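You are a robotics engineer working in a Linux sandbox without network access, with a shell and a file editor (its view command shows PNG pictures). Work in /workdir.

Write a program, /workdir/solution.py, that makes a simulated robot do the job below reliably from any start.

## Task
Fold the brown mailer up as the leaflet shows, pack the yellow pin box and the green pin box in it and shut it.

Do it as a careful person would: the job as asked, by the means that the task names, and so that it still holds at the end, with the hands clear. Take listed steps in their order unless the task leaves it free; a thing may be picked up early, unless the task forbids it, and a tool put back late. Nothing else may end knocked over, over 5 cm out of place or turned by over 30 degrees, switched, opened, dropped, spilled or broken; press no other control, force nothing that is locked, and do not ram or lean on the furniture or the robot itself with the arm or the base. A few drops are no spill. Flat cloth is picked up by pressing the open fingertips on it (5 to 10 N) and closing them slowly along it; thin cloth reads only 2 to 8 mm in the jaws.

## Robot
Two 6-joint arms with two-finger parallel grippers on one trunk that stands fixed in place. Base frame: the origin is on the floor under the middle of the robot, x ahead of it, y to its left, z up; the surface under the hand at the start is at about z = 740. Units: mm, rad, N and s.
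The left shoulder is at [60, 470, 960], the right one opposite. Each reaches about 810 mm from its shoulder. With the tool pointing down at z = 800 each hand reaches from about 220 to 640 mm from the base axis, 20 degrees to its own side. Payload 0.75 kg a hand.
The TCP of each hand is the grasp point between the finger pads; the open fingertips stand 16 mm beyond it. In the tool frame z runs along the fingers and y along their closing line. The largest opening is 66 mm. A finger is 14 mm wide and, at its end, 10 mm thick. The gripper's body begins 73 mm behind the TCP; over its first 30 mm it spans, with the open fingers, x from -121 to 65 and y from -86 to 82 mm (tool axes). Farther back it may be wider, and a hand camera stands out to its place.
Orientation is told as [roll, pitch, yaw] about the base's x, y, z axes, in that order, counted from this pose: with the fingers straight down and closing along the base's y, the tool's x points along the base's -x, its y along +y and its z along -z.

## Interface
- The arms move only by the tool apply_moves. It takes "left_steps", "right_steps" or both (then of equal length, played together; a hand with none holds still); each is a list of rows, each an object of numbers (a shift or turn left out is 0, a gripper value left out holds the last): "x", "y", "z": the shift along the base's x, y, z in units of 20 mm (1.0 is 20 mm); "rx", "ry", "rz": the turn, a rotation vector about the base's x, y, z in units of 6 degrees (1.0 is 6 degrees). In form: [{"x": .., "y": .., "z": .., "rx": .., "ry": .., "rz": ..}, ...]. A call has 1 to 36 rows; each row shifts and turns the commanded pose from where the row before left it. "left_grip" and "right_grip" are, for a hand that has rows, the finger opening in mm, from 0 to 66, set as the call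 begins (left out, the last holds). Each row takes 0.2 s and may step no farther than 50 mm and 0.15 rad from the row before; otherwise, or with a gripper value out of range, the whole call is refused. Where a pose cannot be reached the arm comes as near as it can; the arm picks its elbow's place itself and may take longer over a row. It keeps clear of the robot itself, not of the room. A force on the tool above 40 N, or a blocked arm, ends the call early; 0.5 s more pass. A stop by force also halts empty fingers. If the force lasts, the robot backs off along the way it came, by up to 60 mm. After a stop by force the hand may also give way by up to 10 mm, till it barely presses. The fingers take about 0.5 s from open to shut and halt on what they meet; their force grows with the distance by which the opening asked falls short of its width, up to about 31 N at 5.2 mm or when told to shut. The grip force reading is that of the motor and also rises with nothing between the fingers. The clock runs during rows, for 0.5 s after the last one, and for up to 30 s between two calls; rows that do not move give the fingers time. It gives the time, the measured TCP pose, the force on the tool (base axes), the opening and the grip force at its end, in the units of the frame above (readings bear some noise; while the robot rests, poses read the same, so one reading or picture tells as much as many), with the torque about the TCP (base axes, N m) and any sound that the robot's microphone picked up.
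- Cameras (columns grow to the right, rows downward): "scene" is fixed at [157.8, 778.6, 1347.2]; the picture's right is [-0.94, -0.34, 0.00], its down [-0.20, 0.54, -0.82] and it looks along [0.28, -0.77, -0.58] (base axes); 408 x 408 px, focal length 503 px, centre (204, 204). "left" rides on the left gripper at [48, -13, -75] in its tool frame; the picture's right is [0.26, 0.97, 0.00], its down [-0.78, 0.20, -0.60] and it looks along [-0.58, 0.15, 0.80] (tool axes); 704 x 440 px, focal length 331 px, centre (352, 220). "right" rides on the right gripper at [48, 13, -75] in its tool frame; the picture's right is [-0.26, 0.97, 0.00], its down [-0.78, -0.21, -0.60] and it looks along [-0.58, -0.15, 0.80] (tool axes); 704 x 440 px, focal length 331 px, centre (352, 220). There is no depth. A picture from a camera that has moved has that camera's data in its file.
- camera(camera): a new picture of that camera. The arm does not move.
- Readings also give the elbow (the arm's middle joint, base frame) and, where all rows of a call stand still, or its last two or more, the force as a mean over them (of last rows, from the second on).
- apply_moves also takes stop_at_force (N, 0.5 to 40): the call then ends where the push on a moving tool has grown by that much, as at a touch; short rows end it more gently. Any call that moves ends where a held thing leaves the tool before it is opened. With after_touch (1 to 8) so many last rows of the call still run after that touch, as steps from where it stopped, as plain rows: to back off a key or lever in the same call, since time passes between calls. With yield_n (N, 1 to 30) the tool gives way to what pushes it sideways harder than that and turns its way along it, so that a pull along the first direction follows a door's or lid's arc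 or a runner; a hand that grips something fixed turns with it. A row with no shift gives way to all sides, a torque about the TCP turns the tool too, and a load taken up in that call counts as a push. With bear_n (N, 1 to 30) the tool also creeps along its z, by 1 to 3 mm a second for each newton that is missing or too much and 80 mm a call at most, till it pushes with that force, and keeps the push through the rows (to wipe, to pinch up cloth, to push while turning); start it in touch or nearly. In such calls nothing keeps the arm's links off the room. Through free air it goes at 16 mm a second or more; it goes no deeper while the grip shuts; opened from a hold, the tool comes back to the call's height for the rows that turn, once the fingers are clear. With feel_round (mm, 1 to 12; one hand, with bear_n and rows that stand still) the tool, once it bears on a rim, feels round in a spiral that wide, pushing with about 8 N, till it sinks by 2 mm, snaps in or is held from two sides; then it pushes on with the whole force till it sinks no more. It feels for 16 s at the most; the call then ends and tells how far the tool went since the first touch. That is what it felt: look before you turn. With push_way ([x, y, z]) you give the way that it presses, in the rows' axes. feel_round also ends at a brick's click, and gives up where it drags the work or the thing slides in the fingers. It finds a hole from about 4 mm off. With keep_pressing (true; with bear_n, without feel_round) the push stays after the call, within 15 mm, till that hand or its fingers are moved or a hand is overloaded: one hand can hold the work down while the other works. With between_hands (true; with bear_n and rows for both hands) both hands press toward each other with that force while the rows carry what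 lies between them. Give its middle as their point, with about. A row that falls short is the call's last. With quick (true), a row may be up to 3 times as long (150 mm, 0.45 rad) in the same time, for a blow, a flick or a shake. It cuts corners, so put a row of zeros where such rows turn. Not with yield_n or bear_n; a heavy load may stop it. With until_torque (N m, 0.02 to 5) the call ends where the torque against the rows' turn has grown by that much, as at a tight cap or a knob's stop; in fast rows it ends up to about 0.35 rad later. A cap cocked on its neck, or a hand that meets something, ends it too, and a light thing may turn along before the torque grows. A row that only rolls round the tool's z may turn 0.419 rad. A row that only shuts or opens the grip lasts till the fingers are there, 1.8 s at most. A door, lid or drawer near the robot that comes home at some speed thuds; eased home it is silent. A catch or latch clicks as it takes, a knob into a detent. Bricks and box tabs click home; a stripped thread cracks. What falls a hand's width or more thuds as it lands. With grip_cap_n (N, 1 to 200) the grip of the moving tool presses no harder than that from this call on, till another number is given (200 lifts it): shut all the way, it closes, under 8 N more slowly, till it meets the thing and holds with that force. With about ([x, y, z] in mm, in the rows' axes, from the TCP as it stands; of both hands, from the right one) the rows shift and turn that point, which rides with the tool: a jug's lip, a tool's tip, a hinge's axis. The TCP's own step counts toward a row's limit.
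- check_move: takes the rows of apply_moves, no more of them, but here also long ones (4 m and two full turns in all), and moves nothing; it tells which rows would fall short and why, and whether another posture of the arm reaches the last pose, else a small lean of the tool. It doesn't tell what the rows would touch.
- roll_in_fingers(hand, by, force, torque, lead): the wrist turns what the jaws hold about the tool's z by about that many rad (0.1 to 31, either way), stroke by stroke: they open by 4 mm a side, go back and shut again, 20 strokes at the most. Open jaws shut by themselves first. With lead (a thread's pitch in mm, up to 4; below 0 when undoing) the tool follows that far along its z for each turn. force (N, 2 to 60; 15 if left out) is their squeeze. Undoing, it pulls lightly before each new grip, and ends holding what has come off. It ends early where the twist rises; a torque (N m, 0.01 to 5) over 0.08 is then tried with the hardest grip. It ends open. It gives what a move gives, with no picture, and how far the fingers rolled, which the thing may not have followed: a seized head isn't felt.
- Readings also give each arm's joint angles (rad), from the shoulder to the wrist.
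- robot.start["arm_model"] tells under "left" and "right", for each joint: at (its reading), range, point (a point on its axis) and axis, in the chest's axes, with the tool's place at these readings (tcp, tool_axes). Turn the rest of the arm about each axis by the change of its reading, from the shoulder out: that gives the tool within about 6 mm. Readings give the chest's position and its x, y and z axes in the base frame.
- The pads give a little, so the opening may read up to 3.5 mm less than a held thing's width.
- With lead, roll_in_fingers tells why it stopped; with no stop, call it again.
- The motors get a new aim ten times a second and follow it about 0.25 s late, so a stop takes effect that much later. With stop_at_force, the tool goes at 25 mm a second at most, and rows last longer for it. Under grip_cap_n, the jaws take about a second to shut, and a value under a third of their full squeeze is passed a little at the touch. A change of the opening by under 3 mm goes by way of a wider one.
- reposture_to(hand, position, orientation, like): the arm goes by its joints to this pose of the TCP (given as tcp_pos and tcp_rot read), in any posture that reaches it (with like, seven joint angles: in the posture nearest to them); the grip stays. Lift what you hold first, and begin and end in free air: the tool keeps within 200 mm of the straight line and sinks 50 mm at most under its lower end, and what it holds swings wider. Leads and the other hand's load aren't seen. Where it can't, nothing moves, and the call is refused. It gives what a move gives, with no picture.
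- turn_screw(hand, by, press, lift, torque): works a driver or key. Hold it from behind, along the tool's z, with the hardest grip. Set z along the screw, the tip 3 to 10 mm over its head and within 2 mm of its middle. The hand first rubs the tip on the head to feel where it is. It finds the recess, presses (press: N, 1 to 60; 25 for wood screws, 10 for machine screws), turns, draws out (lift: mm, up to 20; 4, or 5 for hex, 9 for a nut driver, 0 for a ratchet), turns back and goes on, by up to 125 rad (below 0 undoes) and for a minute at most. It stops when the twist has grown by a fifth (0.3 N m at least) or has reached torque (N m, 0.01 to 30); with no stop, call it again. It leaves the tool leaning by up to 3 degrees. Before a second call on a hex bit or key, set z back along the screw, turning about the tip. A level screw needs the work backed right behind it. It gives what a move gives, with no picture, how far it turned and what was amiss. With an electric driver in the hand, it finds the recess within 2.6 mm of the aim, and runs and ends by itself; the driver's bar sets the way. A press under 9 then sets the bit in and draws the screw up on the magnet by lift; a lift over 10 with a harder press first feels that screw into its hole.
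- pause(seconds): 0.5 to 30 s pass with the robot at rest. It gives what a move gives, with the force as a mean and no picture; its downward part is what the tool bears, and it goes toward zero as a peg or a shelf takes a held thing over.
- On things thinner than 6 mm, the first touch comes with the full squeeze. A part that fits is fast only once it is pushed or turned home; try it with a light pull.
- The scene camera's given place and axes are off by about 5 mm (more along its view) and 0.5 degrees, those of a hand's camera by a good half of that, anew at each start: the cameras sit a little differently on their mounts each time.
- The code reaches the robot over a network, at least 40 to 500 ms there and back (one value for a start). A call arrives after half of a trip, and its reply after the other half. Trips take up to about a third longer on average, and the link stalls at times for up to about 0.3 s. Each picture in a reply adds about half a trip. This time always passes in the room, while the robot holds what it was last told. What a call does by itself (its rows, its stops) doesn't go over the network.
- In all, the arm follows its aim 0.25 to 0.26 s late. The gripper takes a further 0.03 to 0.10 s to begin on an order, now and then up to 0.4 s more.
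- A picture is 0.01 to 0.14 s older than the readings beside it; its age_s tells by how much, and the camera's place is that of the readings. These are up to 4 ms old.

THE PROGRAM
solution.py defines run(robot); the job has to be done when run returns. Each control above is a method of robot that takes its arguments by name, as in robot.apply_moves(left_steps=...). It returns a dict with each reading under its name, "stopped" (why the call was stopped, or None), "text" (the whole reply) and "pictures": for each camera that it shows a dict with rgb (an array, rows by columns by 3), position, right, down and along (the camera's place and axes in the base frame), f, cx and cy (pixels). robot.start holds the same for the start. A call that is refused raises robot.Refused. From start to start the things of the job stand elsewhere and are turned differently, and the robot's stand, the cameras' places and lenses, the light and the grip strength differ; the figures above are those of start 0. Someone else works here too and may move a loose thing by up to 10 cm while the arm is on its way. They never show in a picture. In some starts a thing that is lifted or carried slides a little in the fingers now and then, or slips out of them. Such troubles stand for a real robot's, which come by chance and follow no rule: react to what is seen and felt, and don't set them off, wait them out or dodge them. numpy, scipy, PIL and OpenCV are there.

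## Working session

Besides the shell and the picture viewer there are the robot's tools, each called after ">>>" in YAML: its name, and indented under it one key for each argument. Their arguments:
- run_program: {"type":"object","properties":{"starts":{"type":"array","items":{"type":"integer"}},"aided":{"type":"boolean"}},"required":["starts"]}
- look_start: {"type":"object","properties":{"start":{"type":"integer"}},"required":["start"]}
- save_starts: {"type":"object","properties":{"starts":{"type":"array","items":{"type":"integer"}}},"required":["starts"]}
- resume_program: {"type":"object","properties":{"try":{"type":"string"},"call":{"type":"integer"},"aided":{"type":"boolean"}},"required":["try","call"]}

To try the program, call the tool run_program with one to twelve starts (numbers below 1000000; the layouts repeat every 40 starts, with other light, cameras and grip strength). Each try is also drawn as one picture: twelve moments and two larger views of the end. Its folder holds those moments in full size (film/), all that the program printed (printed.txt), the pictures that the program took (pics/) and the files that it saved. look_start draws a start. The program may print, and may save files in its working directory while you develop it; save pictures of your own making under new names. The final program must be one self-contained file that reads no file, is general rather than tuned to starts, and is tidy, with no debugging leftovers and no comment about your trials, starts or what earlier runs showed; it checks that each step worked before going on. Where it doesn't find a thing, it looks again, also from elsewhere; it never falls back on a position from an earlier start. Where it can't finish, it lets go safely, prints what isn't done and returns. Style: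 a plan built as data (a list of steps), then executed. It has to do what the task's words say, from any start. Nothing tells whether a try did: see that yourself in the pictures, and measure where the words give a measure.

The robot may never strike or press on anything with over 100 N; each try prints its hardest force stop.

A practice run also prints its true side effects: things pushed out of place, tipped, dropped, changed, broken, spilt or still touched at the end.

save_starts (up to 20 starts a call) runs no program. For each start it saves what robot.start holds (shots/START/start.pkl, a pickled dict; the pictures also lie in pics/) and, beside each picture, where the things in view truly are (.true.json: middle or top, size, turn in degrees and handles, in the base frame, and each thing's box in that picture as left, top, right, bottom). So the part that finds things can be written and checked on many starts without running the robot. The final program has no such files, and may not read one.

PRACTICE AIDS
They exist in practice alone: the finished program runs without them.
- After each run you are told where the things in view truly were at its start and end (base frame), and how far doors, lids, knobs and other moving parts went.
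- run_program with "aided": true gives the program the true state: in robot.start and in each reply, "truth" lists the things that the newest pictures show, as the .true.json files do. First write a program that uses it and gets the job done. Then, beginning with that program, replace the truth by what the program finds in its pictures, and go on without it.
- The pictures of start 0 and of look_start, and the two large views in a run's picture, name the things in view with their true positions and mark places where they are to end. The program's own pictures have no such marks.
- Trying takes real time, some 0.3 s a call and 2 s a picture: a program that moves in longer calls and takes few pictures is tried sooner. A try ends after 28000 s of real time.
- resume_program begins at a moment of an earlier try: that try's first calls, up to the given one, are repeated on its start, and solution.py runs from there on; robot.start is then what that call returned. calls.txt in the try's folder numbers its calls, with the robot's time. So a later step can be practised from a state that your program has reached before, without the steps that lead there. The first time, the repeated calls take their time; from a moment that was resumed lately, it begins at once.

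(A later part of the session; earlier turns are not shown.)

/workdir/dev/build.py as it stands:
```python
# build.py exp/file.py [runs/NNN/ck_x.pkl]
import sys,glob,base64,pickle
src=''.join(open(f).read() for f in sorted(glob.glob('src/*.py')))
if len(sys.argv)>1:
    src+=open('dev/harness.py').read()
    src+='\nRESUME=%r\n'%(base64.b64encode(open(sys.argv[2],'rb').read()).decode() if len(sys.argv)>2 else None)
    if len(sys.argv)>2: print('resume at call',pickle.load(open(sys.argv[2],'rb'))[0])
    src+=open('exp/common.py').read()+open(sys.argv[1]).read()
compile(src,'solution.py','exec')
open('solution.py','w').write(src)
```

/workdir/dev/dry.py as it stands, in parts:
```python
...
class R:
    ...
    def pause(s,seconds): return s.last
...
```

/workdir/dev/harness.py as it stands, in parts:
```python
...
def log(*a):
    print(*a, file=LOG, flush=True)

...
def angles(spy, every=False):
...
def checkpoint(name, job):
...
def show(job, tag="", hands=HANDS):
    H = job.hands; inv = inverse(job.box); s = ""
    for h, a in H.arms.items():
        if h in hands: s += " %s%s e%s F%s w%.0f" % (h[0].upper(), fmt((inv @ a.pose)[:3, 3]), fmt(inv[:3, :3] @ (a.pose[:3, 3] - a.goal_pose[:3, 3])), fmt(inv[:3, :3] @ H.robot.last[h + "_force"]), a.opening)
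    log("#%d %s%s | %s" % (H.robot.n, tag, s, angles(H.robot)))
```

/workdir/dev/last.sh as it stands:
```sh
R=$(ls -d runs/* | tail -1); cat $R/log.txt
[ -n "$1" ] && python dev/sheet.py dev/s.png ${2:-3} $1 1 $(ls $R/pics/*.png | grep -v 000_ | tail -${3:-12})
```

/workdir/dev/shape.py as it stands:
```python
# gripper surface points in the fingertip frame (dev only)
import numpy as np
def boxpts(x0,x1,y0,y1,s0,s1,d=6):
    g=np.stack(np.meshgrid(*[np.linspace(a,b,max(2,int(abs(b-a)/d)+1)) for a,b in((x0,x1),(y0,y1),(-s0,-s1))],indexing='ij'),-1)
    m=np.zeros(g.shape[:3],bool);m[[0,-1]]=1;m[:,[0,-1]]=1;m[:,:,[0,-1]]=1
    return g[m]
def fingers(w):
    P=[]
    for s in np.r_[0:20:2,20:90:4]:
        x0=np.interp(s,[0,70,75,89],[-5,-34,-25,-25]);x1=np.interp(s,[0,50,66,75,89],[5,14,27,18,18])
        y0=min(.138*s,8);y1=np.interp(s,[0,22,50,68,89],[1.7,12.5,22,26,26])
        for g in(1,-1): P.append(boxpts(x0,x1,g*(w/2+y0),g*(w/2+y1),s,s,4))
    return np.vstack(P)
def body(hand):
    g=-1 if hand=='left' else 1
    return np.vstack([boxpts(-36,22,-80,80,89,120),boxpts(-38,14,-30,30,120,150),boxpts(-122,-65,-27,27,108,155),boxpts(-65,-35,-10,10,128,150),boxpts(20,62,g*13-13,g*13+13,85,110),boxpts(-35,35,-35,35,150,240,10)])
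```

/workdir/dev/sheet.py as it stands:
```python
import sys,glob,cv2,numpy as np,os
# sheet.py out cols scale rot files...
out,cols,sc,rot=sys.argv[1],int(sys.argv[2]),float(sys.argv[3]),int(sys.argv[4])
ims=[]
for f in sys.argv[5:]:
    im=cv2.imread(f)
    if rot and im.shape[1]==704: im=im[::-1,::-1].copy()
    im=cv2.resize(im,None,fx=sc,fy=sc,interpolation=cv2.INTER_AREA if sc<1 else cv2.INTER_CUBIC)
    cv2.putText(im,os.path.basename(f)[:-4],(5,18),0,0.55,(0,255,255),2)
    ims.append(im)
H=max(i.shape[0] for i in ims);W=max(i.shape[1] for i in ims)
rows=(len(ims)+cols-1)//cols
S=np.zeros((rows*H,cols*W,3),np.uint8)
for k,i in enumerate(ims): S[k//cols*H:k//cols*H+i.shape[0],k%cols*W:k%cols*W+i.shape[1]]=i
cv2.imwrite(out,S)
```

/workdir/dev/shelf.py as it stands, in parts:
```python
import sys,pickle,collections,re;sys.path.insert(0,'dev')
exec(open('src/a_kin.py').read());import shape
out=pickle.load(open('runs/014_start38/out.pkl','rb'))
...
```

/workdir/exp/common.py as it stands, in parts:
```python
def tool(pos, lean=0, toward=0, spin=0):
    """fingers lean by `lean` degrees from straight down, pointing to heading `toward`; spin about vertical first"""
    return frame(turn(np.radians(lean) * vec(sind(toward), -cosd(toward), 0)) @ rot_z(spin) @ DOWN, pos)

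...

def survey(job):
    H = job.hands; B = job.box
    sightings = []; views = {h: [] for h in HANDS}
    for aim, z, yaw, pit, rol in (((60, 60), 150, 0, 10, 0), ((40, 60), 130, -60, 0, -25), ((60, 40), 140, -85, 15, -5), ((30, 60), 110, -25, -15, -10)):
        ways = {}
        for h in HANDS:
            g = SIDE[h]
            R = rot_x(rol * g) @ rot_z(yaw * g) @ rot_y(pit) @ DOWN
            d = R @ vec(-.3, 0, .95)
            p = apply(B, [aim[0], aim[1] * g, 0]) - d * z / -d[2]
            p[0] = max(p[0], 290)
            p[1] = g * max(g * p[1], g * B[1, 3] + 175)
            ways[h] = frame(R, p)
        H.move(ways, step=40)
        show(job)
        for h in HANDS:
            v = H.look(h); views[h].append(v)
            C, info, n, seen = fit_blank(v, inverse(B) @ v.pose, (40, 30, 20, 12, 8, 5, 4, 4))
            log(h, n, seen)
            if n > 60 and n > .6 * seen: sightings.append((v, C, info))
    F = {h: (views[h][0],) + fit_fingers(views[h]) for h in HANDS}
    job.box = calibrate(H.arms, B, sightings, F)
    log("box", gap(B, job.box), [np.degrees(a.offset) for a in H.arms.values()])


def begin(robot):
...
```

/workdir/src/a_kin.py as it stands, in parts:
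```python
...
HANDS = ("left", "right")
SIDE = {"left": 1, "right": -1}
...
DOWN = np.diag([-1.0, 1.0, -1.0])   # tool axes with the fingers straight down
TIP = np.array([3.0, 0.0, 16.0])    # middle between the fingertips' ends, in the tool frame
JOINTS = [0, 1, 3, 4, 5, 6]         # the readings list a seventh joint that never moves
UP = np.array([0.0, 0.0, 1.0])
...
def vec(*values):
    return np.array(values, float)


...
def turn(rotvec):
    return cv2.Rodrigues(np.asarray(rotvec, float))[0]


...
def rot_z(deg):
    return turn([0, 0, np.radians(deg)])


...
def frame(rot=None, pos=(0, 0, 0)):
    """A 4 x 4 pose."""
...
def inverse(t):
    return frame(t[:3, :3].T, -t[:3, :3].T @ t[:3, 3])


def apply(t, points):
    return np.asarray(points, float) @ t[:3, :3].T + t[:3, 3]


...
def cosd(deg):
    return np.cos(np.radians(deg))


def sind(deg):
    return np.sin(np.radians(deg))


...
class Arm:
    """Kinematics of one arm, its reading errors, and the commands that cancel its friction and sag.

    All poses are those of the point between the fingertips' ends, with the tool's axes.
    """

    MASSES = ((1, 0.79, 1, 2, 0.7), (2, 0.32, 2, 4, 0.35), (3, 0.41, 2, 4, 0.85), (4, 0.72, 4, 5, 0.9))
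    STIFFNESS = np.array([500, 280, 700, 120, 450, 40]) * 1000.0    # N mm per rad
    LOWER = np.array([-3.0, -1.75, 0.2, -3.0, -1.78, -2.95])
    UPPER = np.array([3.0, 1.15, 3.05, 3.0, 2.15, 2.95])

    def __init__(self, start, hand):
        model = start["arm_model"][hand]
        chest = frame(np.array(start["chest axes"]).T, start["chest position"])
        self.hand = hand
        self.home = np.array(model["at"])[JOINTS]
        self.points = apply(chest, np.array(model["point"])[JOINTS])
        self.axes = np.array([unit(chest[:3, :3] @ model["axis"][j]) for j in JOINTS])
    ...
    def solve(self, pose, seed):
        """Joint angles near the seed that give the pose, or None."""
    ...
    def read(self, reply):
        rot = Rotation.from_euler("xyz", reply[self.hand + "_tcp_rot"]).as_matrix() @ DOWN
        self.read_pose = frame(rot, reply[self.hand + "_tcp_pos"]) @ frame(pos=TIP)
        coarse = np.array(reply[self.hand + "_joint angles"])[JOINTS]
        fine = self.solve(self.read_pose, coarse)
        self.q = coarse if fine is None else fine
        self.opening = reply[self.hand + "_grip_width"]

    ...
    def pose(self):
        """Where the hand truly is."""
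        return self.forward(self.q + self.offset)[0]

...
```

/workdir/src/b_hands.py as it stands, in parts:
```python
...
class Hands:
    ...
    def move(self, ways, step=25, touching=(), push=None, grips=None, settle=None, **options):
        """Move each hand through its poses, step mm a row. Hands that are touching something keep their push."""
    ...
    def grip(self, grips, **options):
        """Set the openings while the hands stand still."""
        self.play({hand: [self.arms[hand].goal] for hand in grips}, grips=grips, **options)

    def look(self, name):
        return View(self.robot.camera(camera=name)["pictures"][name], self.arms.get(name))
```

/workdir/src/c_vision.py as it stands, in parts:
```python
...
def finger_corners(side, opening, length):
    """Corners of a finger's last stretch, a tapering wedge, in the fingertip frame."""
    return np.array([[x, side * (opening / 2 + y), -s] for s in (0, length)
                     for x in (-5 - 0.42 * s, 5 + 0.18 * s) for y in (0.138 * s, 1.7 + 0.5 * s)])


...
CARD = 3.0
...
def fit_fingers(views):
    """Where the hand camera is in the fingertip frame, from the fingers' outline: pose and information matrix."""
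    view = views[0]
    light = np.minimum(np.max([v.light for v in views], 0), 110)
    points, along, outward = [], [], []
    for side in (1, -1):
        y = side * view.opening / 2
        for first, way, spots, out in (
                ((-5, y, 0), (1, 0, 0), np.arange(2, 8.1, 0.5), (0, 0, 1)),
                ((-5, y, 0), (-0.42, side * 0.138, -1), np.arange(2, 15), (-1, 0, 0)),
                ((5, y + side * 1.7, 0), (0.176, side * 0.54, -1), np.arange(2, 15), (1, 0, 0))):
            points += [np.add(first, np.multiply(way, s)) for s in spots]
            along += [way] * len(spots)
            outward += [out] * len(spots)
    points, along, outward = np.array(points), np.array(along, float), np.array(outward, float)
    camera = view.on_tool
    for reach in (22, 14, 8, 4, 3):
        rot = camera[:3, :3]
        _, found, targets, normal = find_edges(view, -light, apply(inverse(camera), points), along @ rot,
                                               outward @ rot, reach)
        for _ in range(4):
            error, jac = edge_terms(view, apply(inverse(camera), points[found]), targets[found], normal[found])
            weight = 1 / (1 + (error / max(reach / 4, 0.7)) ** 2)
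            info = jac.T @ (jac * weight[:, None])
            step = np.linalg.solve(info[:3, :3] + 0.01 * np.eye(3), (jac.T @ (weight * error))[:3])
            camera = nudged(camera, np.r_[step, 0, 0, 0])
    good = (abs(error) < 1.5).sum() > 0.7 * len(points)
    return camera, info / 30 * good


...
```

View /workdir/dev/s.png

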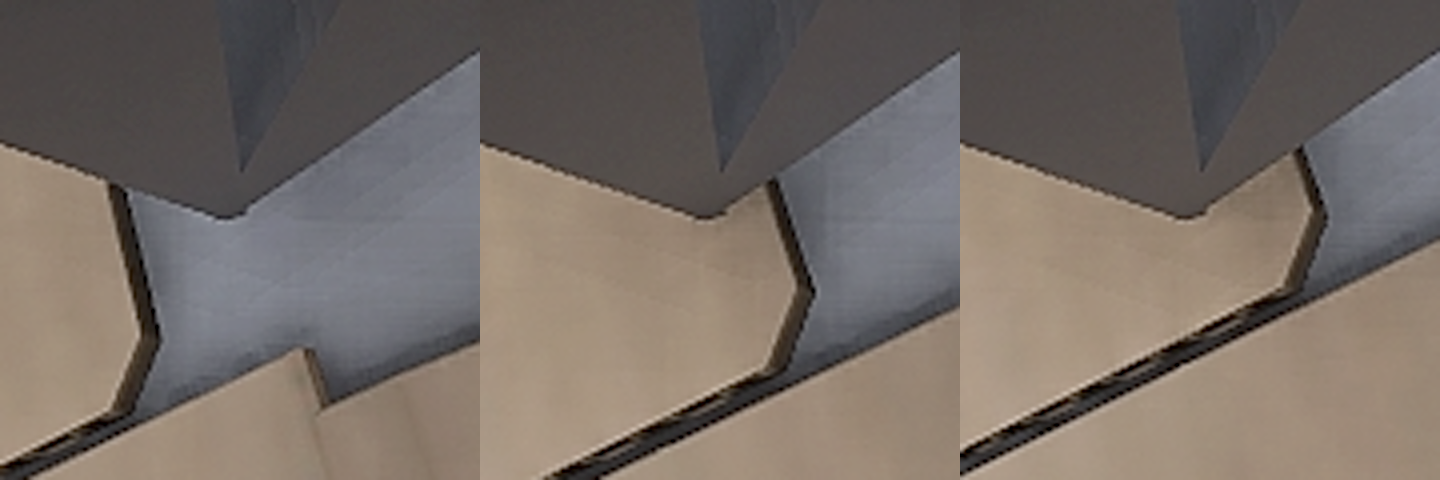

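```bash
cd /workdir; cat > exp/e3.py <<'E'
def main(robot):
    job, H = begin(robot)
    M = lambda *a, **k: job.box @ tool(*a, **k)
    for w, lean, toward, spin in ((0, 0, 0, 0), (0, 20, 90, 0), (0, 40, 90, 0), (0, 20, -90, 0), (0, 20, 90, 90), (0, 40, 90, 90), (0, 55, 90, 90), (0, 20, -90, 90), (30, 20, 90, 0), (30, 40, 90, 0)):
        def P(h, z):
            g = -SIDE[h]
            T = M((130, -g * 175, z), lean, toward * g, spin * g)
            return T @ frame(pos=(0, g * w / 2, 0))
        H.move({h: P(h, 25) for h in HANDS}, grips={h: w for h in HANDS})
        H.move({h: P(h, 9) for h in HANDS}, step=4)
        s = ""
        for z, f in ((2, 3), (0, 6), (0, 12), (0, 20)):
            H.move({h: P(h, z) for h in HANDS}, step=2, push={h: (0, 0, -f) for h in HANDS})
            s += " | " + " ".join("%.1f(%.0f)" % ((inverse(job.box) @ a.pose @ frame(pos=(0, SIDE[h] * w / 2, 0)))[2, 3], H.reply[h + "_force"][2]) for h, a in H.arms.items())
        log(w, lean, toward, spin, s)
        H.move({h: P(h, 30) for h in HANDS})
E
python dev/build.py exp/e3.py runs/012_start38/ck_ready.pkl; python dev/dry.py 38
```

```text
resume at call 32
dry ok, time 91
WARN {'left table': -5, 'right table': -5} H.move({h: P(h, z) for h in HANDS}, step=2, push={h: (0, 0, -f) for h 
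```

>>> resume_program:
  try: "runs/012_start38"
  call: 32

```text
start 38: the program ran to its end; ended at 138 s after 69 calls; force stops 1, the hardest at 40 N; side effects: none; picture: runs/018_start38/film.png
truly, at the start (base frame, mm): brown mailer middle [343.0, 13.0, 741.0], turned -92.0 degrees; yellow pin box middle [388.0, 283.0, 748.0], turned -130.0 degrees; brown mailer inside top [347.0, 12.0, 743.0], turned -92.0 degrees; green pin box middle [416.0, -288.0, 748.0], turned 139.0 degrees; brown mailer left outer wall middle [347.0, 133.0, 741.0], turned to -0.0 degrees (shut 90.0, open 0.0); brown mailer left wall top middle [348.0, 164.0, 741.0], turned to -0.0 degrees (shut 90.0, open 0.0); brown mailer left front ear middle [269.0, 127.0, 741.0], turned to -0.0 degrees (shut 90.0, open 0.0); brown mailer left inner wall middle [349.0, 194.0, 741.0], turned to -0.0 degrees (shut 90.0, open 0.0); brown mailer left back ear middle [424.0, 123.0, 741.0], turned to 0.0 degrees (shut 90.0, open 0.0); brown mailer front wall middle [265.0, 15.0, 741.0], turned to 0.0 degrees (shut 90.0, open 0.0); brown mailer back wall middle [423.0, 10.0, 741.0], turned to -0.0 degrees (shut 90.0, open 0.0); brown mailer left lid wing middle [503.0, 110.0, 741.0], turned to 0.0 degrees (shut 90.0, open 0.0); brown mailer right wall top middle [339.0, -139.0, 741.0], turned to -0.0 degrees (shut 90.0, open 0.0); brown mailer right outer wall middle [340.0, -108.0, 741.0], turned to -0.0 degrees (shut 90.0, open 0.0); brown mailer right inner wall middle [338.0, -169.0, 741.0], turned to -0.0 degrees (shut 90.0, open 0.0); brown mailer right back ear middle [418.0, -102.0, 741.0], turned to 0.0 degrees (shut 90.0, open 0.0)
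truly, at the end (base frame, mm): brown mailer middle [343.0, 13.0, 741.0], turned -92.0 degrees; yellow pin box middle [388.0, 283.0, 748.0], turned -130.0 degrees; brown mailer inside top [347.0, 12.0, 743.0], turned -92.0 degrees; green pin box middle [416.0, -288.0, 748.0], turned 139.0 degrees; brown mailer left lid wing middle [503.0, 110.0, 741.0], turned to 0.0 degrees (shut 90.0, open 0.0); brown mailer right lid wing middle [497.0, -94.0, 741.0], turned to 0.0 degrees (shut 90.0, open 0.0); brown mailer right back ear middle [418.0, -102.0, 741.0], turned to 0.0 degrees (shut 90.0, open 0.0); brown mailer left back ear middle [424.0, 123.0, 741.0], turned to 0.0 degrees (shut 90.0, open 0.0); brown mailer right inner wall middle [338.0, -169.0, 741.0], turned to -0.0 degrees (shut 90.0, open 0.0); brown mailer right wall top middle [339.0, -139.0, 741.0], turned to -0.0 degrees (shut 90.0, open 0.0); brown mailer left inner wall middle [349.0, 194.0, 741.0], turned to -0.0 degrees (shut 90.0, open 0.0); brown mailer left wall top middle [348.0, 164.0, 741.0], turned to -0.0 degrees (shut 90.0, open 0.0); brown mailer right outer wall middle [340.0, -108.0, 741.0], turned to -0.0 degrees (shut 90.0, open 0.0); brown mailer left outer wall middle [347.0, 133.0, 741.0], turned to -0.0 degrees (shut 90.0, open 0.0); brown mailer lid middle [500.0, 8.0, 741.0], turned to -0.0 degrees (shut 90.0, open 0.0); brown mailer back wall middle [423.0, 10.0, 741.0], turned to -0.0 degrees (shut 90.0, open 0.0)
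truly, parts that move: brown mailer left outer wall turns from 90 (shut) to 0 (open) degrees: -0 at the start, -0 to -0 on the way, -0 at the end; brown mailer left wall top turns from 90 (shut) to 0 (open) degrees: -0 at the start, -0 to -0 on the way, -0 at the end; brown mailer left front ear turns from 90 (shut) to 0 (open) degrees: -0 at the start, -0 to -0 on the way, -0 at the end; brown mailer left inner wall turns from 90 (shut) to 0 (open) degrees: -0 at the start, -0 to -0 on the way, -0 at the end; brown mailer left back ear turns from 90 (shut) to 0 (open) degrees: 0 at the start, 0 to 0 on the way, 0 at the end; brown mailer front wall turns from 90 (shut) to 0 (open) degrees: 0 at the start, 0 to 0 on the way, 0 at the end; brown mailer back wall turns from 90 (shut) to 0 (open) degrees: -0 at the start, -0 to -0 on the way, -0 at the end; brown mailer left lid wing turns from 90 (shut) to 0 (open) degrees: 0 at the start, 0 to 0 on the way, 0 at the end
TROUBLE a move was stopped: stopped in row 1 (right hand): the force on the tool passed its limit at 40 N (the readings are from after the stop); the commanded pose is now the measured one H.move({h: P(h, z) for h in HANDS}, step=2, push={h: (0, 0, -f) for h in HANDS})
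```

```bash
cd /workdir; sh dev/last.sh
```

```text
0 0 0 0  | 2.3(4) 0.3(5) | -0.5(8) -2.5(11) | -0.7(13) -2.8(17) | -0.6(20) -2.9(21)
0 20 90 0  | 2.1(12) 0.3(8) | 2.0(15) 0.1(14) | 1.9(21) -0.0(18) | 2.0(27) 0.1(26)
0 40 90 0  | 4.5(12) 3.0(9) | 4.4(16) 2.8(18) | 4.4(20) 2.6(21) | 4.6(25) 2.7(28)
0 20 -90 0  | 2.5(5) 0.6(6) | 2.3(10) 0.2(10) | 2.4(16) 0.1(15) | 2.4(22) -0.1(19)
0 20 90 90  | 0.8(7) 1.3(6) | 0.7(11) -1.1(8) | 0.7(17) -1.3(12) | 0.5(21) -1.5(17)
0 40 90 90  | 1.6(8) 0.4(8) | 1.6(12) 0.1(8) | 1.2(15) -0.1(14) | 1.3(22) -0.2(19)
0 55 90 90  | 2.0(8) 1.5(10) | 2.1(13) 0.7(11) | 1.9(22) 0.4(19) | 1.9(25) 0.2(24)
0 20 -90 90  | 3.1(7) 1.8(5) | 3.1(8) 0.8(11) | 3.1(15) 0.7(16) | 3.2(22) 0.5(22)
30 20 90 0  | 2.5(10) 1.0(8) | 2.3(15) 0.9(12) | 2.2(22) 0.6(16) | 2.2(28) 0.1(21)
TROUBLE a move was stopped: stopped in row 1 (right hand): the force on the tool passed its limit at 40 N (the readings are from after the stop); the commanded pose is now the measured one
```

```bash
cd /workdir; python - <<'E'
s=open('src/a_kin.py').read()
s=s.replace('TIP = np.array([3.0, 0.0, 16.0])    #','TIP = np.array([0.0, 0.0, 15.0])    #')
open('src/a_kin.py','w').write(s)
s=open('src/c_vision.py').read()
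s=s.replace('''    return np.array([[x, side * (opening / 2 + y), -s] for s in (0, length)
                     for x in (-5 - 0.42 * s, 5 + 0.18 * s)''','''    return np.array([[x, side * (opening / 2 + y), 1 - s] for s in (0, length)
                     for x in (-2 - 0.42 * s, 8 + 0.18 * s)''')
s=s.replace('((-5, y, 0), (1, 0, 0)','((-2, y, 1), (1, 0, 0)').replace('((-5, y, 0), (-0.42','((-2, y, 1), (-0.42').replace('((5, y + side * 1.7, 0)','((8, y + side * 1.7, 1)')
open('src/c_vision.py','w').write(s)
s=open('dev/shape.py').read()
s=s.replace("    return np.vstack(P)\n","    return np.vstack([np.vstack(P)+[3,0,1]]+[boxpts(-7,7,g*w/2,g*(w/2+9),0,30,3) for g in(1,-1)])\n").replace("150,240,10)])","150,240,10)])+[3,0,1]")
open('dev/shape.py','w').write(s)
E
cat > exp/e2.py <<'E'
def main(robot):
    job, H = begin(robot)
    M = lambda *a, **k: job.box @ tool(*a, **k)
    hold = lambda z: M((0, 70, z), 35, -90, -60)
    def lift(a, r, dz=0):
        return M((70, -89.8 - r * cosd(a) - 8, r * sind(a) + dz), 4, -90, 0)
    H.move({"left": hold(30), "right": lift(0, 58, 30)}, grips={h: 0 for h in HANDS}); show(job)
    H.move({"left": hold(9), "right": lift(0, 58, 4)}, step=8); show(job)
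    H.move({"left": hold(7), "right": lift(0, 56, 0)}, step=3, push={"left": (0, 0, -14), "right": (0, 0, -3)}); show(job)
    H.look("scene"); H.look("right")
    checkpoint("pre", job)
    for r in (50, 47, 44, 41):
        H.move({"right": lift(0, r, -1)}, step=3, push={"right": (0, 0, -2)}); show(job, "r%d" % r, ["right"])
    H.look("right")
    for a, r in ((3, 42), (6, 42), (10, 42), (15, 42), (20, 42), (30, 41), (45, 38), (60, 38), (75, 38), (90, 38)):
        H.move({"right": lift(a, r)}, step=4, touching=HANDS); show(job, "a%d" % a, ["right"])
        if a in (10, 30, 90): H.look("right")
    H.move({"right": [lift(90, 38), lift(30, 90)]}, step=8); show(job)
    H.robot.pause(seconds=3); show(job)
    H.look("right")
    checkpoint("up", job)
E
python dev/build.py exp/e2.py
```

```text
(no output)
```

>>> run_program:
  starts: [38]
  aided: true

```text
start 38: the program ran to its end; ended at 42 s after 38 calls; force stops 0; side effects: pin mailer is still touched; picture: runs/019_start38/film.png
truly, at the start (base frame, mm): brown mailer middle [343.0, 13.0, 741.0], turned -92.0 degrees; yellow pin box middle [388.0, 283.0, 748.0], turned -130.0 degrees; brown mailer inside top [347.0, 12.0, 743.0], turned -92.0 degrees; green pin box middle [416.0, -288.0, 748.0], turned 139.0 degrees; brown mailer left outer wall middle [347.0, 133.0, 741.0], turned to -0.0 degrees (shut 90.0, open 0.0); brown mailer left wall top middle [348.0, 164.0, 741.0], turned to -0.0 degrees (shut 90.0, open 0.0); brown mailer left front ear middle [269.0, 127.0, 741.0], turned to -0.0 degrees (shut 90.0, open 0.0); brown mailer left inner wall middle [349.0, 194.0, 741.0], turned to -0.0 degrees (shut 90.0, open 0.0); brown mailer left back ear middle [424.0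, 123.0, 741.0], turned to 0.0 degrees (shut 90.0, open 0.0); brown mailer front wall middle [265.0, 15.0, 741.0], turned to 0.0 degrees (shut 90.0, open 0.0); brown mailer back wall middle [423.0, 10.0, 741.0], turned to -0.0 degrees (shut 90.0, open 0.0); brown mailer left lid wing middle [503.0, 110.0, 741.0], turned to 0.0 degrees (shut 90.0, open 0.0); brown mailer right wall top middle [339.0, -139.0, 741.0], turned to -0.0 degrees (shut 90.0, open 0.0); brown mailer right outer wall middle [340.0, -108.0, 741.0], turned to -0.0 degrees (shut 90.0, open 0.0); brown mailer right inner wall middle [338.0, -169.0, 741.0], turned to -0.0 degrees (shut 90.0, open 0.0); brown mailer right back ear middle [418.0, -102.0, 741.0], turned to 0.0 degrees (shut 90.0, open 0.0)
truly, at the end (base frame, mm): brown mailer middle [346.0, 12.0, 741.0], turned -90.0 degrees; yellow pin box middle [388.0, 283.0, 748.0], turned -130.0 degrees; brown mailer inside top [350.0, 12.0, 743.0], turned -90.0 degrees; green pin box middle [416.0, -288.0, 748.0], turned 139.0 degrees; brown mailer left outer wall middle [347.0, 133.0, 741.0], turned to 0.0 degrees (shut 90.0, open 0.0); brown mailer left wall top middle [347.0, 164.0, 742.0], turned to -0.0 degrees (shut 90.0, open 0.0); brown mailer right back ear middle [424.0, -93.0, 758.0], turned to 45.8 degrees (shut 90.0, open 0.0); brown mailer left back ear middle [425.0, 124.0, 742.0], turned to 0.0 degrees (shut 90.0, open 0.0); brown mailer right inner wall middle [346.0, -169.0, 742.0], turned to -0.0 degrees (shut 90.0, open 0.0); brown mailer left front ear middle [269.0, 125.0, 742.0], turned to 0.0 degrees (shut 90.0, open 0.0); brown mailer right wall top middle [346.0, -139.0, 742.0], turned to -0.0 degrees (shut 90.0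, open 0.0); brown mailer right outer wall middle [346.0, -109.0, 742.0], turned to 0.0 degrees (shut 90.0, open 0.0); brown mailer left inner wall middle [347.0, 194.0, 742.0], turned to -0.0 degrees (shut 90.0, open 0.0); brown mailer back wall middle [426.0, 12.0, 741.0], turned to 0.0 degrees (shut 90.0, open 0.0); brown mailer front wall middle [268.0, 13.0, 742.0], turned to 0.0 degrees (shut 90.0, open 0.0); brown mailer right lid wing middle [503.0, -90.0, 742.0], turned to 0.0 degrees (shut 90.0, open 0.0)
truly, parts that move: brown mailer left outer wall turns from 90 (shut) to 0 (open) degrees: -0 at the start, -0 to -0 on the way, 0 at the end; brown mailer left wall top turns from 90 (shut) to 0 (open) degrees: -0 at the start, -0 to -0 on the way, -0 at the end; brown mailer left front ear turns from 90 (shut) to 0 (open) degrees: -0 at the start, -0 to -0 on the way, 0 at the end; brown mailer left inner wall turns from 90 (shut) to 0 (open) degrees: -0 at the start, -0 to -0 on the way, -0 at the end; brown mailer left back ear turns from 90 (shut) to 0 (open) degrees: 0 at the start, 0 to 0 on the way, 0 at the end; brown mailer front wall turns from 90 (shut) to 0 (open) degrees: 0 at the start, 0 to 0 on the way, 0 at the end; brown mailer back wall turns from 90 (shut) to 0 (open) degrees: -0 at the start, -0 to -0 on the way, 0 at the end; brown mailer left lid wing turns from 90 (shut) to 0 (open) degrees: 0 at the start, 0 to 0 on the way, 0 at the end
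```

```bash
cd /workdir; sh dev/last.sh 0.5 3 6 | tail -22
```

```text
== checkpoint cal call 12 time 12.2
#13  L(0,68,29) e(0,-2,-1) F(-11,6,5) w0 R(71,-155,30) e(1,1,0) F(-13,-14,3) w0 | M=(343,13,741)/-92/0
#14  L(0,70,9) e(0,0,0) F(3,-2,5) w0 R(71,-155,4) e(1,1,-0) F(-11,-13,6) w0 | M=(343,13,741)/-92/0
#15  L(0,70,7) e(0,0,0) F(-12,8,19) w0 R(71,-153,-0) e(1,1,-0) F(-4,-6,5) w0 | M=(343,13,741)/-92/0
== checkpoint pre call 17 time 17.8
#18 r50 R(71,-152,-1) e(1,-4,0) F(-13,-18,7) w0 | M=(343,13,741)/-92/0
#19 r47 R(71,-147,-1) e(1,-2,0) F(-11,-18,5) w0 | M=(343,13,741)/-92/0
#20 r44 R(72,-147,-1) e(2,-5,0) F(-13,-20,7) w0 | M=(343,13,741)/-92/0
#21 r41 R(72,-146,-1) e(2,-8,0) F(-17,-24,11) w0 | M=(344,13,741)/-92/0
#23 a3 R(72,-147,-0) e(2,-7,-2) F(-2,-6,-6) w0 | M=(344,13,741)/-92/0
#24 a6 R(72,-146,1) e(2,-7,-3) F(-3,-10,-7) w0 | rbe=2 M=(344,12,741)/-91/0
#25 a10 R(72,-146,2) e(2,-7,-6) F(3,-2,-8) w0 | rbe=2 M=(344,12,741)/-91/0
#27 a15 R(73,-146,5) e(3,-7,-6) F(3,-4,-9) w0 | rbe=7 M=(344,12,741)/-91/0
#28 a20 R(73,-145,9) e(3,-8,-5) F(1,-7,-10) w0 | rbe=11 M=(344,12,741)/-91/0
#29 a30 R(73,-144,15) e(3,-10,-6) F(0,-10,-9) w0 | rbe=19 M=(344,12,741)/-91/0
#31 a45 R(76,-136,27) e(6,-12,-0) F(-10,-24,5) w0 | rbe=35 M=(346,13,741)/-91/0
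#32 a60 R(77,-124,38) e(7,-8,6) F(-12,-22,8) w0 | rbe=55 M=(346,13,741)/-90/0
#33 a75 R(76,-110,46) e(6,-2,9) F(-10,-19,8) w0 | rbe=76 M=(346,13,741)/-90/0
#34 a90 R(76,-98,48) e(6,-1,10) F(-11,-17,6) w0 | rbe=90 M=(346,13,741)/-90/0
#36  L(1,70,7) e(1,0,0) F(-4,5,18) w0 R(70,-176,43) e(0,0,-2) F(14,16,-7) w0 | rbe=46 M=(346,13,741)/-90/0
#37  L(1,70,7) e(1,0,0) F(-5,5,17) w0 R(70,-176,43) e(0,0,-2) F(11,13,-5) w0 | rbe=46 M=(346,12,741)/-90/0
== checkpoint up call 38 time 42.0
```

```bash
cd /workdir; cat > exp/e3.py <<'E'
def main(robot):
    job, H = begin(robot)
    job.box = job.box @ frame(rot_z(2), (3, -1, 0))
    M = lambda *a, **k: job.box @ tool(*a, **k)
    def at(a, r, lean=10):
        return M((72, -89.8 - r * cosd(a) - 8, 3 + r * sind(a)), lean, 90, 0)
    H.move({"left": M((0, 70, 7), 35, -90, -60)}, push={"left": (0, 0, -14)})
    for top, wait in ((80, 0), (105, 0), (120, 0), (135, 0), (135, 10), (150, 0), (165, 0)):
        H.move({"right": [at(20, 60), at(20, 40)]}, step=10)
        H.move({"right": [at(a, 33) for a in list(range(30, top, 15)) + [top]]}, step=10, touching=HANDS)
        if wait: H.robot.pause(seconds=wait)
        show(job, "top%d" % top, ["right"])
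        H.move({"right": [at(a, 33) for a in list(range(top - 15, 29, -15))] + [at(20, 60)]}, step=10, touching=HANDS); show(job, "free", [])
    H.robot.pause(seconds=20); show(job, "later", [])
    checkpoint("up", job)
E
python dev/build.py exp/e3.py runs/019_start38/ck_up.pkl; python dev/dry.py 38
```

```text
resume at call 38
dry ok, time 44
```

>>> resume_program:
  try: "runs/019_start38"
  call: 38
  aided: true

```text
start 38: the program ran to its end; ended at 119 s after 24 calls; force stops 0; side effects: pin mailer is still touched; picture: runs/020_start38/film.png
truly, at the start (base frame, mm): brown mailer middle [343.0, 13.0, 741.0], turned -92.0 degrees; yellow pin box middle [388.0, 283.0, 748.0], turned -130.0 degrees; brown mailer inside top [347.0, 12.0, 743.0], turned -92.0 degrees; green pin box middle [416.0, -288.0, 748.0], turned 139.0 degrees; brown mailer left outer wall middle [347.0, 133.0, 741.0], turned to -0.0 degrees (shut 90.0, open 0.0); brown mailer left wall top middle [348.0, 164.0, 741.0], turned to -0.0 degrees (shut 90.0, open 0.0); brown mailer left front ear middle [269.0, 127.0, 741.0], turned to -0.0 degrees (shut 90.0, open 0.0); brown mailer left inner wall middle [349.0, 194.0, 741.0], turned to -0.0 degrees (shut 90.0, open 0.0); brown mailer left back ear middle [424.0, 123.0, 741.0], turned to 0.0 degrees (shut 90.0, open 0.0); brown mailer front wall middle [265.0, 15.0, 741.0], turned to 0.0 degrees (shut 90.0, open 0.0); brown mailer back wall middle [423.0, 10.0, 741.0], turned to -0.0 degrees (shut 90.0, open 0.0); brown mailer left lid wing middle [503.0, 110.0, 741.0], turned to 0.0 degrees (shut 90.0, open 0.0); brown mailer right wall top middle [339.0, -139.0, 741.0], turned to -0.0 degrees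 (shut 90.0, open 0.0); brown mailer right outer wall middle [340.0, -108.0, 741.0], turned to -0.0 degrees (shut 90.0, open 0.0); brown mailer right inner wall middle [338.0, -169.0, 741.0], turned to -0.0 degrees (shut 90.0, open 0.0); brown mailer right back ear middle [418.0, -102.0, 741.0], turned to 0.0 degrees (shut 90.0, open 0.0)
truly, at the end (base frame, mm): brown mailer middle [347.0, 13.0, 741.0], turned -90.0 degrees; yellow pin box middle [388.0, 283.0, 748.0], turned -130.0 degrees; brown mailer inside top [351.0, 13.0, 743.0], turned -90.0 degrees; green pin box middle [416.0, -288.0, 748.0], turned 139.0 degrees; brown mailer left outer wall middle [346.0, 134.0, 742.0], turned to 0.0 degrees (shut 90.0, open 0.0); brown mailer right back ear middle [425.0, -77.0, 764.0], turned to 86.6 degrees (shut 90.0, open 0.0); brown mailer left wall top middle [346.0, 165.0, 742.0], turned to -0.0 degrees (shut 90.0, open 0.0); brown mailer right wall top middle [348.0, -138.0, 742.0], turned to -0.0 degrees (shut 90.0, open 0.0); brown mailer right inner wall middle [348.0, -168.0, 742.0], turned to -0.0 degrees (shut 90.0, open 0.0); brown mailer left front ear middle [269.0, 125.0, 742.0], turned to 0.0 degrees (shut 90.0, open 0.0); brown mailer left back ear middle [424.0, 126.0, 742.0], turned to 0.0 degrees (shut 90.0, open 0.0); brown mailer right outer wall middle [348.0, -108.0, 742.0], turned to 0.0 degrees (shut 90.0, open 0.0); brown mailer left inner wall middle [346.0, 195.0, 742.0], turned to -0.0 degrees (shut 90.0, open 0.0); brown mailer right lid wing middle [505.0, -88.0, 742.0], turned to 0.0 degrees (shut 90.0, open 0.0); brown mailer front wall middle [268.0, 13.0, 742.0], turned to 0.0 degrees (shut 90.0, open 0.0); brown mailer back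 wall middle [426.0, 14.0, 741.0], turned to 0.0 degrees (shut 90.0, open 0.0)
truly, parts that move: brown mailer left outer wall turns from 90 (shut) to 0 (open) degrees: -0 at the start, -0 to 0.1 on the way, 0 at the end; brown mailer left wall top turns from 90 (shut) to 0 (open) degrees: -0 at the start, -0 to -0 on the way, -0 at the end; brown mailer left front ear turns from 90 (shut) to 0 (open) degrees: -0 at the start, -0 to -0 on the way, 0 at the end; brown mailer left inner wall turns from 90 (shut) to 0 (open) degrees: -0 at the start, -0 to -0 on the way, -0 at the end; brown mailer left back ear turns from 90 (shut) to 0 (open) degrees: 0 at the start, 0 to 0 on the way, 0 at the end; brown mailer front wall turns from 90 (shut) to 0 (open) degrees: 0 at the start, 0 to 0 on the way, 0 at the end; brown mailer back wall turns from 90 (shut) to 0 (open) degrees: -0 at the start, -0 to -0 on the way, 0 at the end; brown mailer left lid wing turns from 90 (shut) to 0 (open) degrees: 0 at the start, 0 to 0 on the way, 0 at the end
```

```bash
cd /workdir; sh dev/last.sh
```

```text
#41 top80 R(75,-106,38) e(3,-3,3) F(-13,-15,2) w0 | rbe=82 M=(347,12,741)/-90/0
#42 free | rbe=46 M=(347,12,741)/-90/0
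#44 top105 R(72,-92,36) e(0,-2,1) F(-13,-16,3) w0 | rbe=104 M=(347,12,742)/-90/0
#45 free | rbe=52 M=(347,13,741)/-90/0
#47 top120 R(74,-82,31) e(2,-1,-0) F(-13,-16,3) w0 | rbe=120 M=(347,13,741)/-90/0
#48 free | rbe=60 M=(347,13,741)/-90/0
#50 top135 R(73,-75,27) e(1,-1,0) F(-14,-17,4) w0 | rbe=132 M=(347,13,741)/-90/0
#51 free | rbe=67 M=(347,13,741)/-90/0
#54 top135 R(72,-74,27) e(0,0,1) F(-6,-8,3) w0 | rbe=134 M=(347,13,741)/-90/0
#55 free | rbe=79 M=(347,13,741)/-90/0
#57 top150 R(72,-68,21) e(0,1,1) F(-12,-15,6) w0 | rbe=146 M=(347,13,741)/-90/0
#58 free | rbe=82 M=(347,13,741)/-90/0
#60 top165 R(73,-65,14) e(1,1,3) F(-11,-15,6) w0 | rbe=158 M=(347,13,741)/-90/0
#61 free | rbe=87 M=(347,13,741)/-90/0
#62 later | rbe=87 M=(347,13,741)/-90/0
== checkpoint up call 62 time 118.7
```

```bash
cd /workdir; cat > exp/e3.py <<'E'
def main(robot):
    job, H = begin(robot)
    job.box = job.box @ frame(rot_z(2), (3, -1, 0))
    M = lambda *a, **k: job.box @ tool(*a, **k)
    def at(a, r, lean=10, side=1):
        return M((72, -89.8 - r * cosd(a) - 8 * side, 3 + r * sind(a)), lean, 90, 0)
    H.move({"left": M((0, 70, 7), 35, -90, -60)}, push={"left": (0, 0, -14)})
    for top, wait in ((105, 0), (105, 3), (105, 6), (105, 12), (105, 24), (105, 30)):
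        H.move({"right": [at(20, 50), at(20, 36)]}, step=15)
        H.move({"right": [at(a, 33) for a in list(range(30, top, 25)) + [top]]}, step=15, touching=HANDS)
        if wait: H.robot.pause(seconds=wait)
        show(job, "top%d t%.1f" % (top, H.robot.last["time"]), [])
        H.move({"right": [at(a, 33) for a in list(range(top - 25, 29, -25))] + [at(20, 50)]}, step=15, touching=HANDS); show(job, "free", [])
    H.move({"right": [at(30, 70), at(70, 70), at(110, 70), at(110, 35, 0, -1)]}, step=15)
    for low, wait in ((55, 0), (40, 0), (25, 0), (10, 0), (10, 10)):
        H.move({"right": [at(a, 30, 0, -1 + (a < 40) * .8) for a in list(range(90, low, -20)) + [low]]}, step=15, touching=HANDS)
        if wait: H.robot.pause(seconds=wait)
        show(job, "low%d" % low, [])
        H.move({"right": [at(a, 33, 0, -1) for a in list(range(low + 20, 110, 25))]}, step=15, touching=HANDS); show(job, "free", [])
    H.robot.pause(seconds=15); show(job, "later", [])
E
python dev/build.py exp/e3.py runs/019_start38/ck_up.pkl; python dev/dry.py 38
```

```text
resume at call 38
dry ok, time 45
```

>>> resume_program:
  try: "runs/019_start38"
  call: 38
  aided: true

```text
start 38: the program ran to its end; ended at 194 s after 37 calls; force stops 0; side effects: pin mailer is still touched; picture: runs/021_start38/film.png
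truly, at the start (base frame, mm): brown mailer middle [343.0, 13.0, 741.0], turned -92.0 degrees; yellow pin box middle [388.0, 283.0, 748.0], turned -130.0 degrees; brown mailer inside top [347.0, 12.0, 743.0], turned -92.0 degrees; green pin box middle [416.0, -288.0, 748.0], turned 139.0 degrees; brown mailer left outer wall middle [347.0, 133.0, 741.0], turned to -0.0 degrees (shut 90.0, open 0.0); brown mailer left wall top middle [348.0, 164.0, 741.0], turned to -0.0 degrees (shut 90.0, open 0.0); brown mailer left front ear middle [269.0, 127.0, 741.0], turned to -0.0 degrees (shut 90.0, open 0.0); brown mailer left inner wall middle [349.0, 194.0, 741.0], turned to -0.0 degrees (shut 90.0, open 0.0); brown mailer left back ear middle [424.0, 123.0, 741.0], turned to 0.0 degrees (shut 90.0, open 0.0); brown mailer front wall middle [265.0, 15.0, 741.0], turned to 0.0 degrees (shut 90.0, open 0.0); brown mailer back wall middle [423.0, 10.0, 741.0], turned to -0.0 degrees (shut 90.0, open 0.0); brown mailer left lid wing middle [503.0, 110.0, 741.0], turned to 0.0 degrees (shut 90.0, open 0.0); brown mailer right wall top middle [339.0, -139.0, 741.0], turned to -0.0 degrees (shut 90.0, open 0.0); brown mailer right outer wall middle [340.0, -108.0, 741.0], turned to -0.0 degrees (shut 90.0, open 0.0); brown mailer right inner wall middle [338.0, -169.0, 741.0], turned to -0.0 degrees (shut 90.0, open 0.0); brown mailer right back ear middle [418.0, -102.0, 741.0], turned to 0.0 degrees (shut 90.0, open 0.0)
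truly, at the end (base frame, mm): brown mailer middle [347.0, 14.0, 741.0], turned -90.0 degrees; yellow pin box middle [388.0, 283.0, 748.0], turned -130.0 degrees; brown mailer left outer wall middle [346.0, 135.0, 742.0], turned to 0.1 degrees (shut 90.0, open 0.0); brown mailer right back ear middle [424.0, -97.0, 748.0], turned to 18.2 degrees (shut 90.0, open 0.0); brown mailer left wall top middle [346.0, 165.0, 742.0], turned to -0.0 degrees (shut 90.0, open 0.0); brown mailer left front ear middle [269.0, 126.0, 742.0], turned to 0.1 degrees (shut 90.0, open 0.0); brown mailer back wall middle [426.0, 14.0, 741.0], turned to 0.0 degrees (shut 90.0, open 0.0); brown mailer left back ear middle [424.0, 126.0, 742.0], turned to 0.1 degrees (shut 90.0, open 0.0); brown mailer right lid wing middle [504.0, -88.0, 742.0], turned to -0.0 degrees (shut 90.0, open 0.0); brown mailer right outer wall middle [347.0, -107.0, 741.0], turned to -0.0 degrees (shut 90.0, open 0.0); brown mailer left inner wall middle [346.0, 195.0, 742.0], turned to -0.0 degrees (shut 90.0, open 0.0); brown mailer front wall middle [268.0, 13.0, 742.0], turned to 0.0 degrees (shut 90.0, open 0.0); brown mailer lid middle [503.0, 14.0, 742.0], turned to -0.0 degrees (shut 90.0, open 0.0); brown mailer right wall top middle [347.0, -138.0, 741.0], turned to -0.0 degrees (shut 90.0, open 0.0); brown mailer right inner wall middle [347.0, -168.0, 741.0], turned to 0.0 degrees (shut 90.0, open 0.0); brown mailer left lid wing middle [503.0, 116.0, 742.0], turned to 0.1 degrees (shut 90.0, open 0.0)
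truly, parts that move: brown mailer left outer wall turns from 90 (shut) to 0 (open) degrees: -0 at the start, -0 to 0.1 on the way, 0.1 at the end; brown mailer left wall top turns from 90 (shut) to 0 (open) degrees: -0 at the start, -0 to -0 on the way, -0 at the end; brown mailer left front ear turns from 90 (shut) to 0 (open) degrees: -0 at the start, -0 to 0.1 on the way, 0.1 at the end; brown mailer left inner wall turns from 90 (shut) to 0 (open) degrees: -0 at the start, -0 to -0 on the way, -0 at the end; brown mailer left back ear turns from 90 (shut) to 0 (open) degrees: 0 at the start, 0 to 0.1 on the way, 0.1 at the end; brown mailer front wall turns from 90 (shut) to 0 (open) degrees: 0 at the start, 0 to 0 on the way, 0 at the end; brown mailer back wall turns from 90 (shut) to 0 (open) degrees: -0 at the start, -0 to -0 on the way, 0 at the end; brown mailer left lid wing turns from 90 (shut) to 0 (open) degrees: 0 at the start, 0 to 0.1 on the way, 0.1 at the end
```

```bash
cd /workdir; sh dev/last.sh | sed 's/M=.*//' | paste - -
```

```text
#41 top105 t45.6 | rbe=102 	#42 free | rbe=50 
#45 top105 t53.8 | rbe=107 	#46 free | rbe=60 
#49 top105 t65.0 | rbe=107 	#50 free | rbe=62 
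#53 top105 t82.3 | rbe=107 	#54 free | rbe=62 
#57 top105 t111.5 | rbe=109 	#58 free | rbe=64 
#61 top105 t146.7 | rbe=107 	#62 free | rbe=64 
#64 low55 | rbe=50 	#65 free | rbe=51 
#66 low40 | rbe=36 	#67 free | rbe=51 
#68 low25 | rbe=9 	#69 free | rbe=30 
#70 low10 | rbe=6 	#71 free | rbe=26 
#73 low10 | rbe=1 	#74 free | rbe=18 
#75 later | rbe=18 	
```

```bash
cd /workdir; cat > src/d_mailer.py <<'E'


# ------------------------------------------------------------------ the mailer as a jointed model

def crease_table():
    """Each panel's parent, and a point on its crease and the crease's direction in the flat blank."""
    table = {"front wall": ("base", (-51.5, 0), (0, 1)), "back wall": ("base", (51.5, 0), (0, -1)),
             "lid": ("back wall", (106.3, 0), (0, -1)), "tuck flap": ("lid", (206.1, 0), (0, -1))}
    for hand, side in SIDE.items():
        for name, parent, y in (("front ear", "front wall", 89.8), ("back ear", "back wall", 89.8),
                                ("lid wing", "lid", 82.0), ("outer wall", "base", 93.2),
                                ("wall top", hand + " outer wall", 148.2), ("inner wall", hand + " wall top", 155.2)):
            table[hand + " " + name] = (parent, (0, side * y), (side, 0))
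    return table


CREASES = crease_table()


def panel_pose(name, angles):
    """Takes points of the flat blank to where this panel has them, in the mailer's frame."""
    if name == "base":
        return np.eye(4)
    parent, point, axis = CREASES[name]
    rot = turn(np.radians(angles.get(name, 0.0)) * vec(*axis, 0))
    point = vec(*point, CARD / 2)
    return panel_pose(parent, angles) @ frame(rot, point - rot @ point)
E
cat >> exp/common.py <<'E'
def true_box(spy):
    T = spy.truth; m = T["brown mailer"]
    yaws = [m["yaw"] + 90]
    for n, off in (("front wall", -90), ("back wall", 90), ("left outer wall", 0), ("right outer wall", 180)):
        if "brown mailer " + n in spy.fresh:
            a = T["brown mailer " + n]["axis"]; yaws.append(np.degrees(np.arctan2(a[1], a[0])) + off)
    return frame(rot_z(np.mean((np.array(yaws) + 90) % 180 - 90)), [m["centre"][0], m["centre"][1], 740])

def retruth(job):
    if "brown mailer" not in job.hands.robot.fresh: job.hands.look("scene")
    job.box = job.shift @ true_box(job.hands.robot)

def press(job, h, x, y, w=0, lean=40, force=14):
    """h holds the base down at (x, y), leaning out to its side"""
    H = job.hands; g = SIDE[h]
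    P = lambda z: job.box @ tool((x, y, 3 + 7 * sind(lean) + z), lean, -90 * g, -90 * g)
    H.move({h: [P(70), P(6)]}, grips={h: w}); H.move({h: P(0)}, step=3, push={h: (0, 0, -force)})

def pry(job, h, edge, inward, length, top, spin=0, half=9.5, trace=False):
    H = job.hands; inward = vec(*inward, 0); edge = vec(*edge, 0)
    toward = np.degrees(np.arctan2(-inward[1], -inward[0]))
    P = lambda d, z: job.box @ tool(edge + inward * (d - half) + UP * z, 3, toward, spin)
    where = lambda: (apply(inverse(job.box), H.arms[h].pose[:3, 3]) - edge) @ inward + half
    H.move({h: [P(-8, 40), P(-8, 4)]}, grips={h: 0})
    H.move({h: P(-7, 0)}, step=2, push={h: (0, 0, -3)})
    floor = (inverse(job.box) @ H.arms[h].pose)[2, 3]
    H.move({h: P(6, floor - .5)}, step=3, push={h: (0, 0, -2)})
    d = where(); show(job, "edge d%.1f floor %.1f" % (d, floor), [h])
    r = length - 3.5
    way = [P(d + length - r * cosd(a), floor + r * sind(a) + 2 * (a < 20)) for a in np.linspace(0, top, 9)[1:]]
    for w in way if trace else [way]:
        H.move({h: w}, step=4, touching=[h]); show(job, "pry", [h])
    H.move({h: [frame(pos=(0, 0, 15)) @ way[-1], P(-15, length + 20)]}, step=10); show(job, "pried", [h])

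E
sed -i 's/^        survey(job)$/        B = true_box(job.hands.robot); survey(job); job.shift = job.box @ inverse(B)/' exp/common.py
cat > exp/e4.py <<'E'
def main(robot):
    job, H = begin(robot)
    if not hasattr(job, "shift"): job.shift = job.box @ inverse(true_box(H.robot))
    H.look("scene")
    press(job, "left", 0, 65, 50)
    pry(job, "right", (168, -128), (0, 1), 46, 80, trace=True)
    retruth(job)
    def wing(wall, lid, phi, r=30):
        return job.box @ panel_pose("right lid wing", {"back wall": wall, "lid": lid, "right lid wing": phi}) @ tool((168, -82 - r, 1.5), 90, 90)
    H.move({"right": [wing(0, 0, 48, 75), wing(0, 0, 44, 55)]}, grips={"right": 26}); H.look("right")
    checkpoint("wing", job)
    H.move({"right": wing(0, 0, 44)}, step=6, settle=2); show(job)
    H.grip({"right": 0}); show(job)
    for wall, lid, phi in ((10, 0, 40), (25, 0, 32), (45, 0, 20), (70, 0, 5), (90, -5, 0), (110, -10, -10)):
        H.move({"right": wing(wall, lid, phi)}, step=8, touching=HANDS); show(job, "wall%d" % wall)
    H.look("scene")
    checkpoint("w110", job)
    H.move({"left": [job.box @ tool((0, 75, 30), 40, -90, -90), job.box @ tool((0, 190, 60), 40, -90, -90)]}); show(job); H.look("left")
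    for wall, lid, phi in ((130, -15, -15), (145, -20, -20), (155, -25, -22)):
        H.move({"right": wing(wall, lid, phi)}, step=8, touching=HANDS); show(job, "wall%d" % wall, ["right"])
    H.robot.pause(seconds=8); H.look("left")
    H.move({"right": [wing(130, -20, -20), wing(110, -12, -15), wing(90, -5, -5)]}, step=8, touching=HANDS); show(job)
    H.grip({"right": 30})
    H.move({"right": wing(90, -5, -5, 80)}); H.look("left"); H.look("scene"); show(job)
    checkpoint("back", job)
E
python dev/build.py exp/e4.py runs/019_start38/ck_cal.pkl; python dev/dry.py 38
```

```text
resume at call 12
TROUBLE the right hand cannot reach a place that it needs pry(job, "right", (168, -128), (0, 1), 46, 80, trace=True)
dry ok, time 18
```

```bash
cd /workdir; cat > dev/reach.py <<'E'
import sys,pickle
exec(open('src/a_kin.py').read());exec(open('exp/common.py').read().split('class Job')[0])
np.set_printoptions(precision=2,suppress=True,linewidth=200)
st=pickle.load(open('shots/38/start.pkl','rb'));a=Arm(st,'right')
for x in (440,480,500,520,540,560):
  for y in (-100,-140):
    q=a.solve(tool((x,y,740),3,-90,0),a.q);print(x,y,round(np.hypot(x-60,y+470)),q)
E
python dev/reach.py
```

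```text
440 -100 530 [ 0.79  0.91  1.15 -0.04  1.12  0.8 ]
440 -140 503 [ 0.73  0.82  1.33 -0.04  1.02  0.76]
480 -100 560 [ 0.74  1.03  0.91 -0.04  1.23  0.75]
480 -140 534 [ 0.68  0.92  1.13 -0.04  1.12  0.7 ]
500 -100 575 [ 0.71  1.11  0.76 -0.04  1.31  0.72]
500 -140 550 [ 0.66  0.98  1.01 -0.04  1.19  0.68]
520 -100 590 [ 0.69  1.22  0.53 -0.04  1.43  0.7 ]
520 -140 566 [ 0.64  1.06  0.86 -0.04  1.26  0.65]
540 -100 606 None
540 -140 582 [ 0.62  1.15  0.67 -0.04  1.35  0.63]
560 -100 622 None
560 -140 599 [ 0.6   1.34  0.28 -0.04  1.55  0.6 ]
```

```bash
cd /workdir; sed -i 's/UPPER = np.array(\[3.0, 1.15/UPPER = np.array([3.0, 1.18/' src/a_kin.py; sed -i 's/(168, -128)/(158, -128)/' exp/e4.py; python dev/build.py exp/e4.py runs/019_start38/ck_cal.pkl; python dev/dry.py 38
```

```text
resume at call 12
TROUBLE the right hand cannot reach a place that it needs H.move({"right": wing(wall, lid, phi)}, step=8, touching=HANDS); show(job, "wall
dry ok, time 38
```

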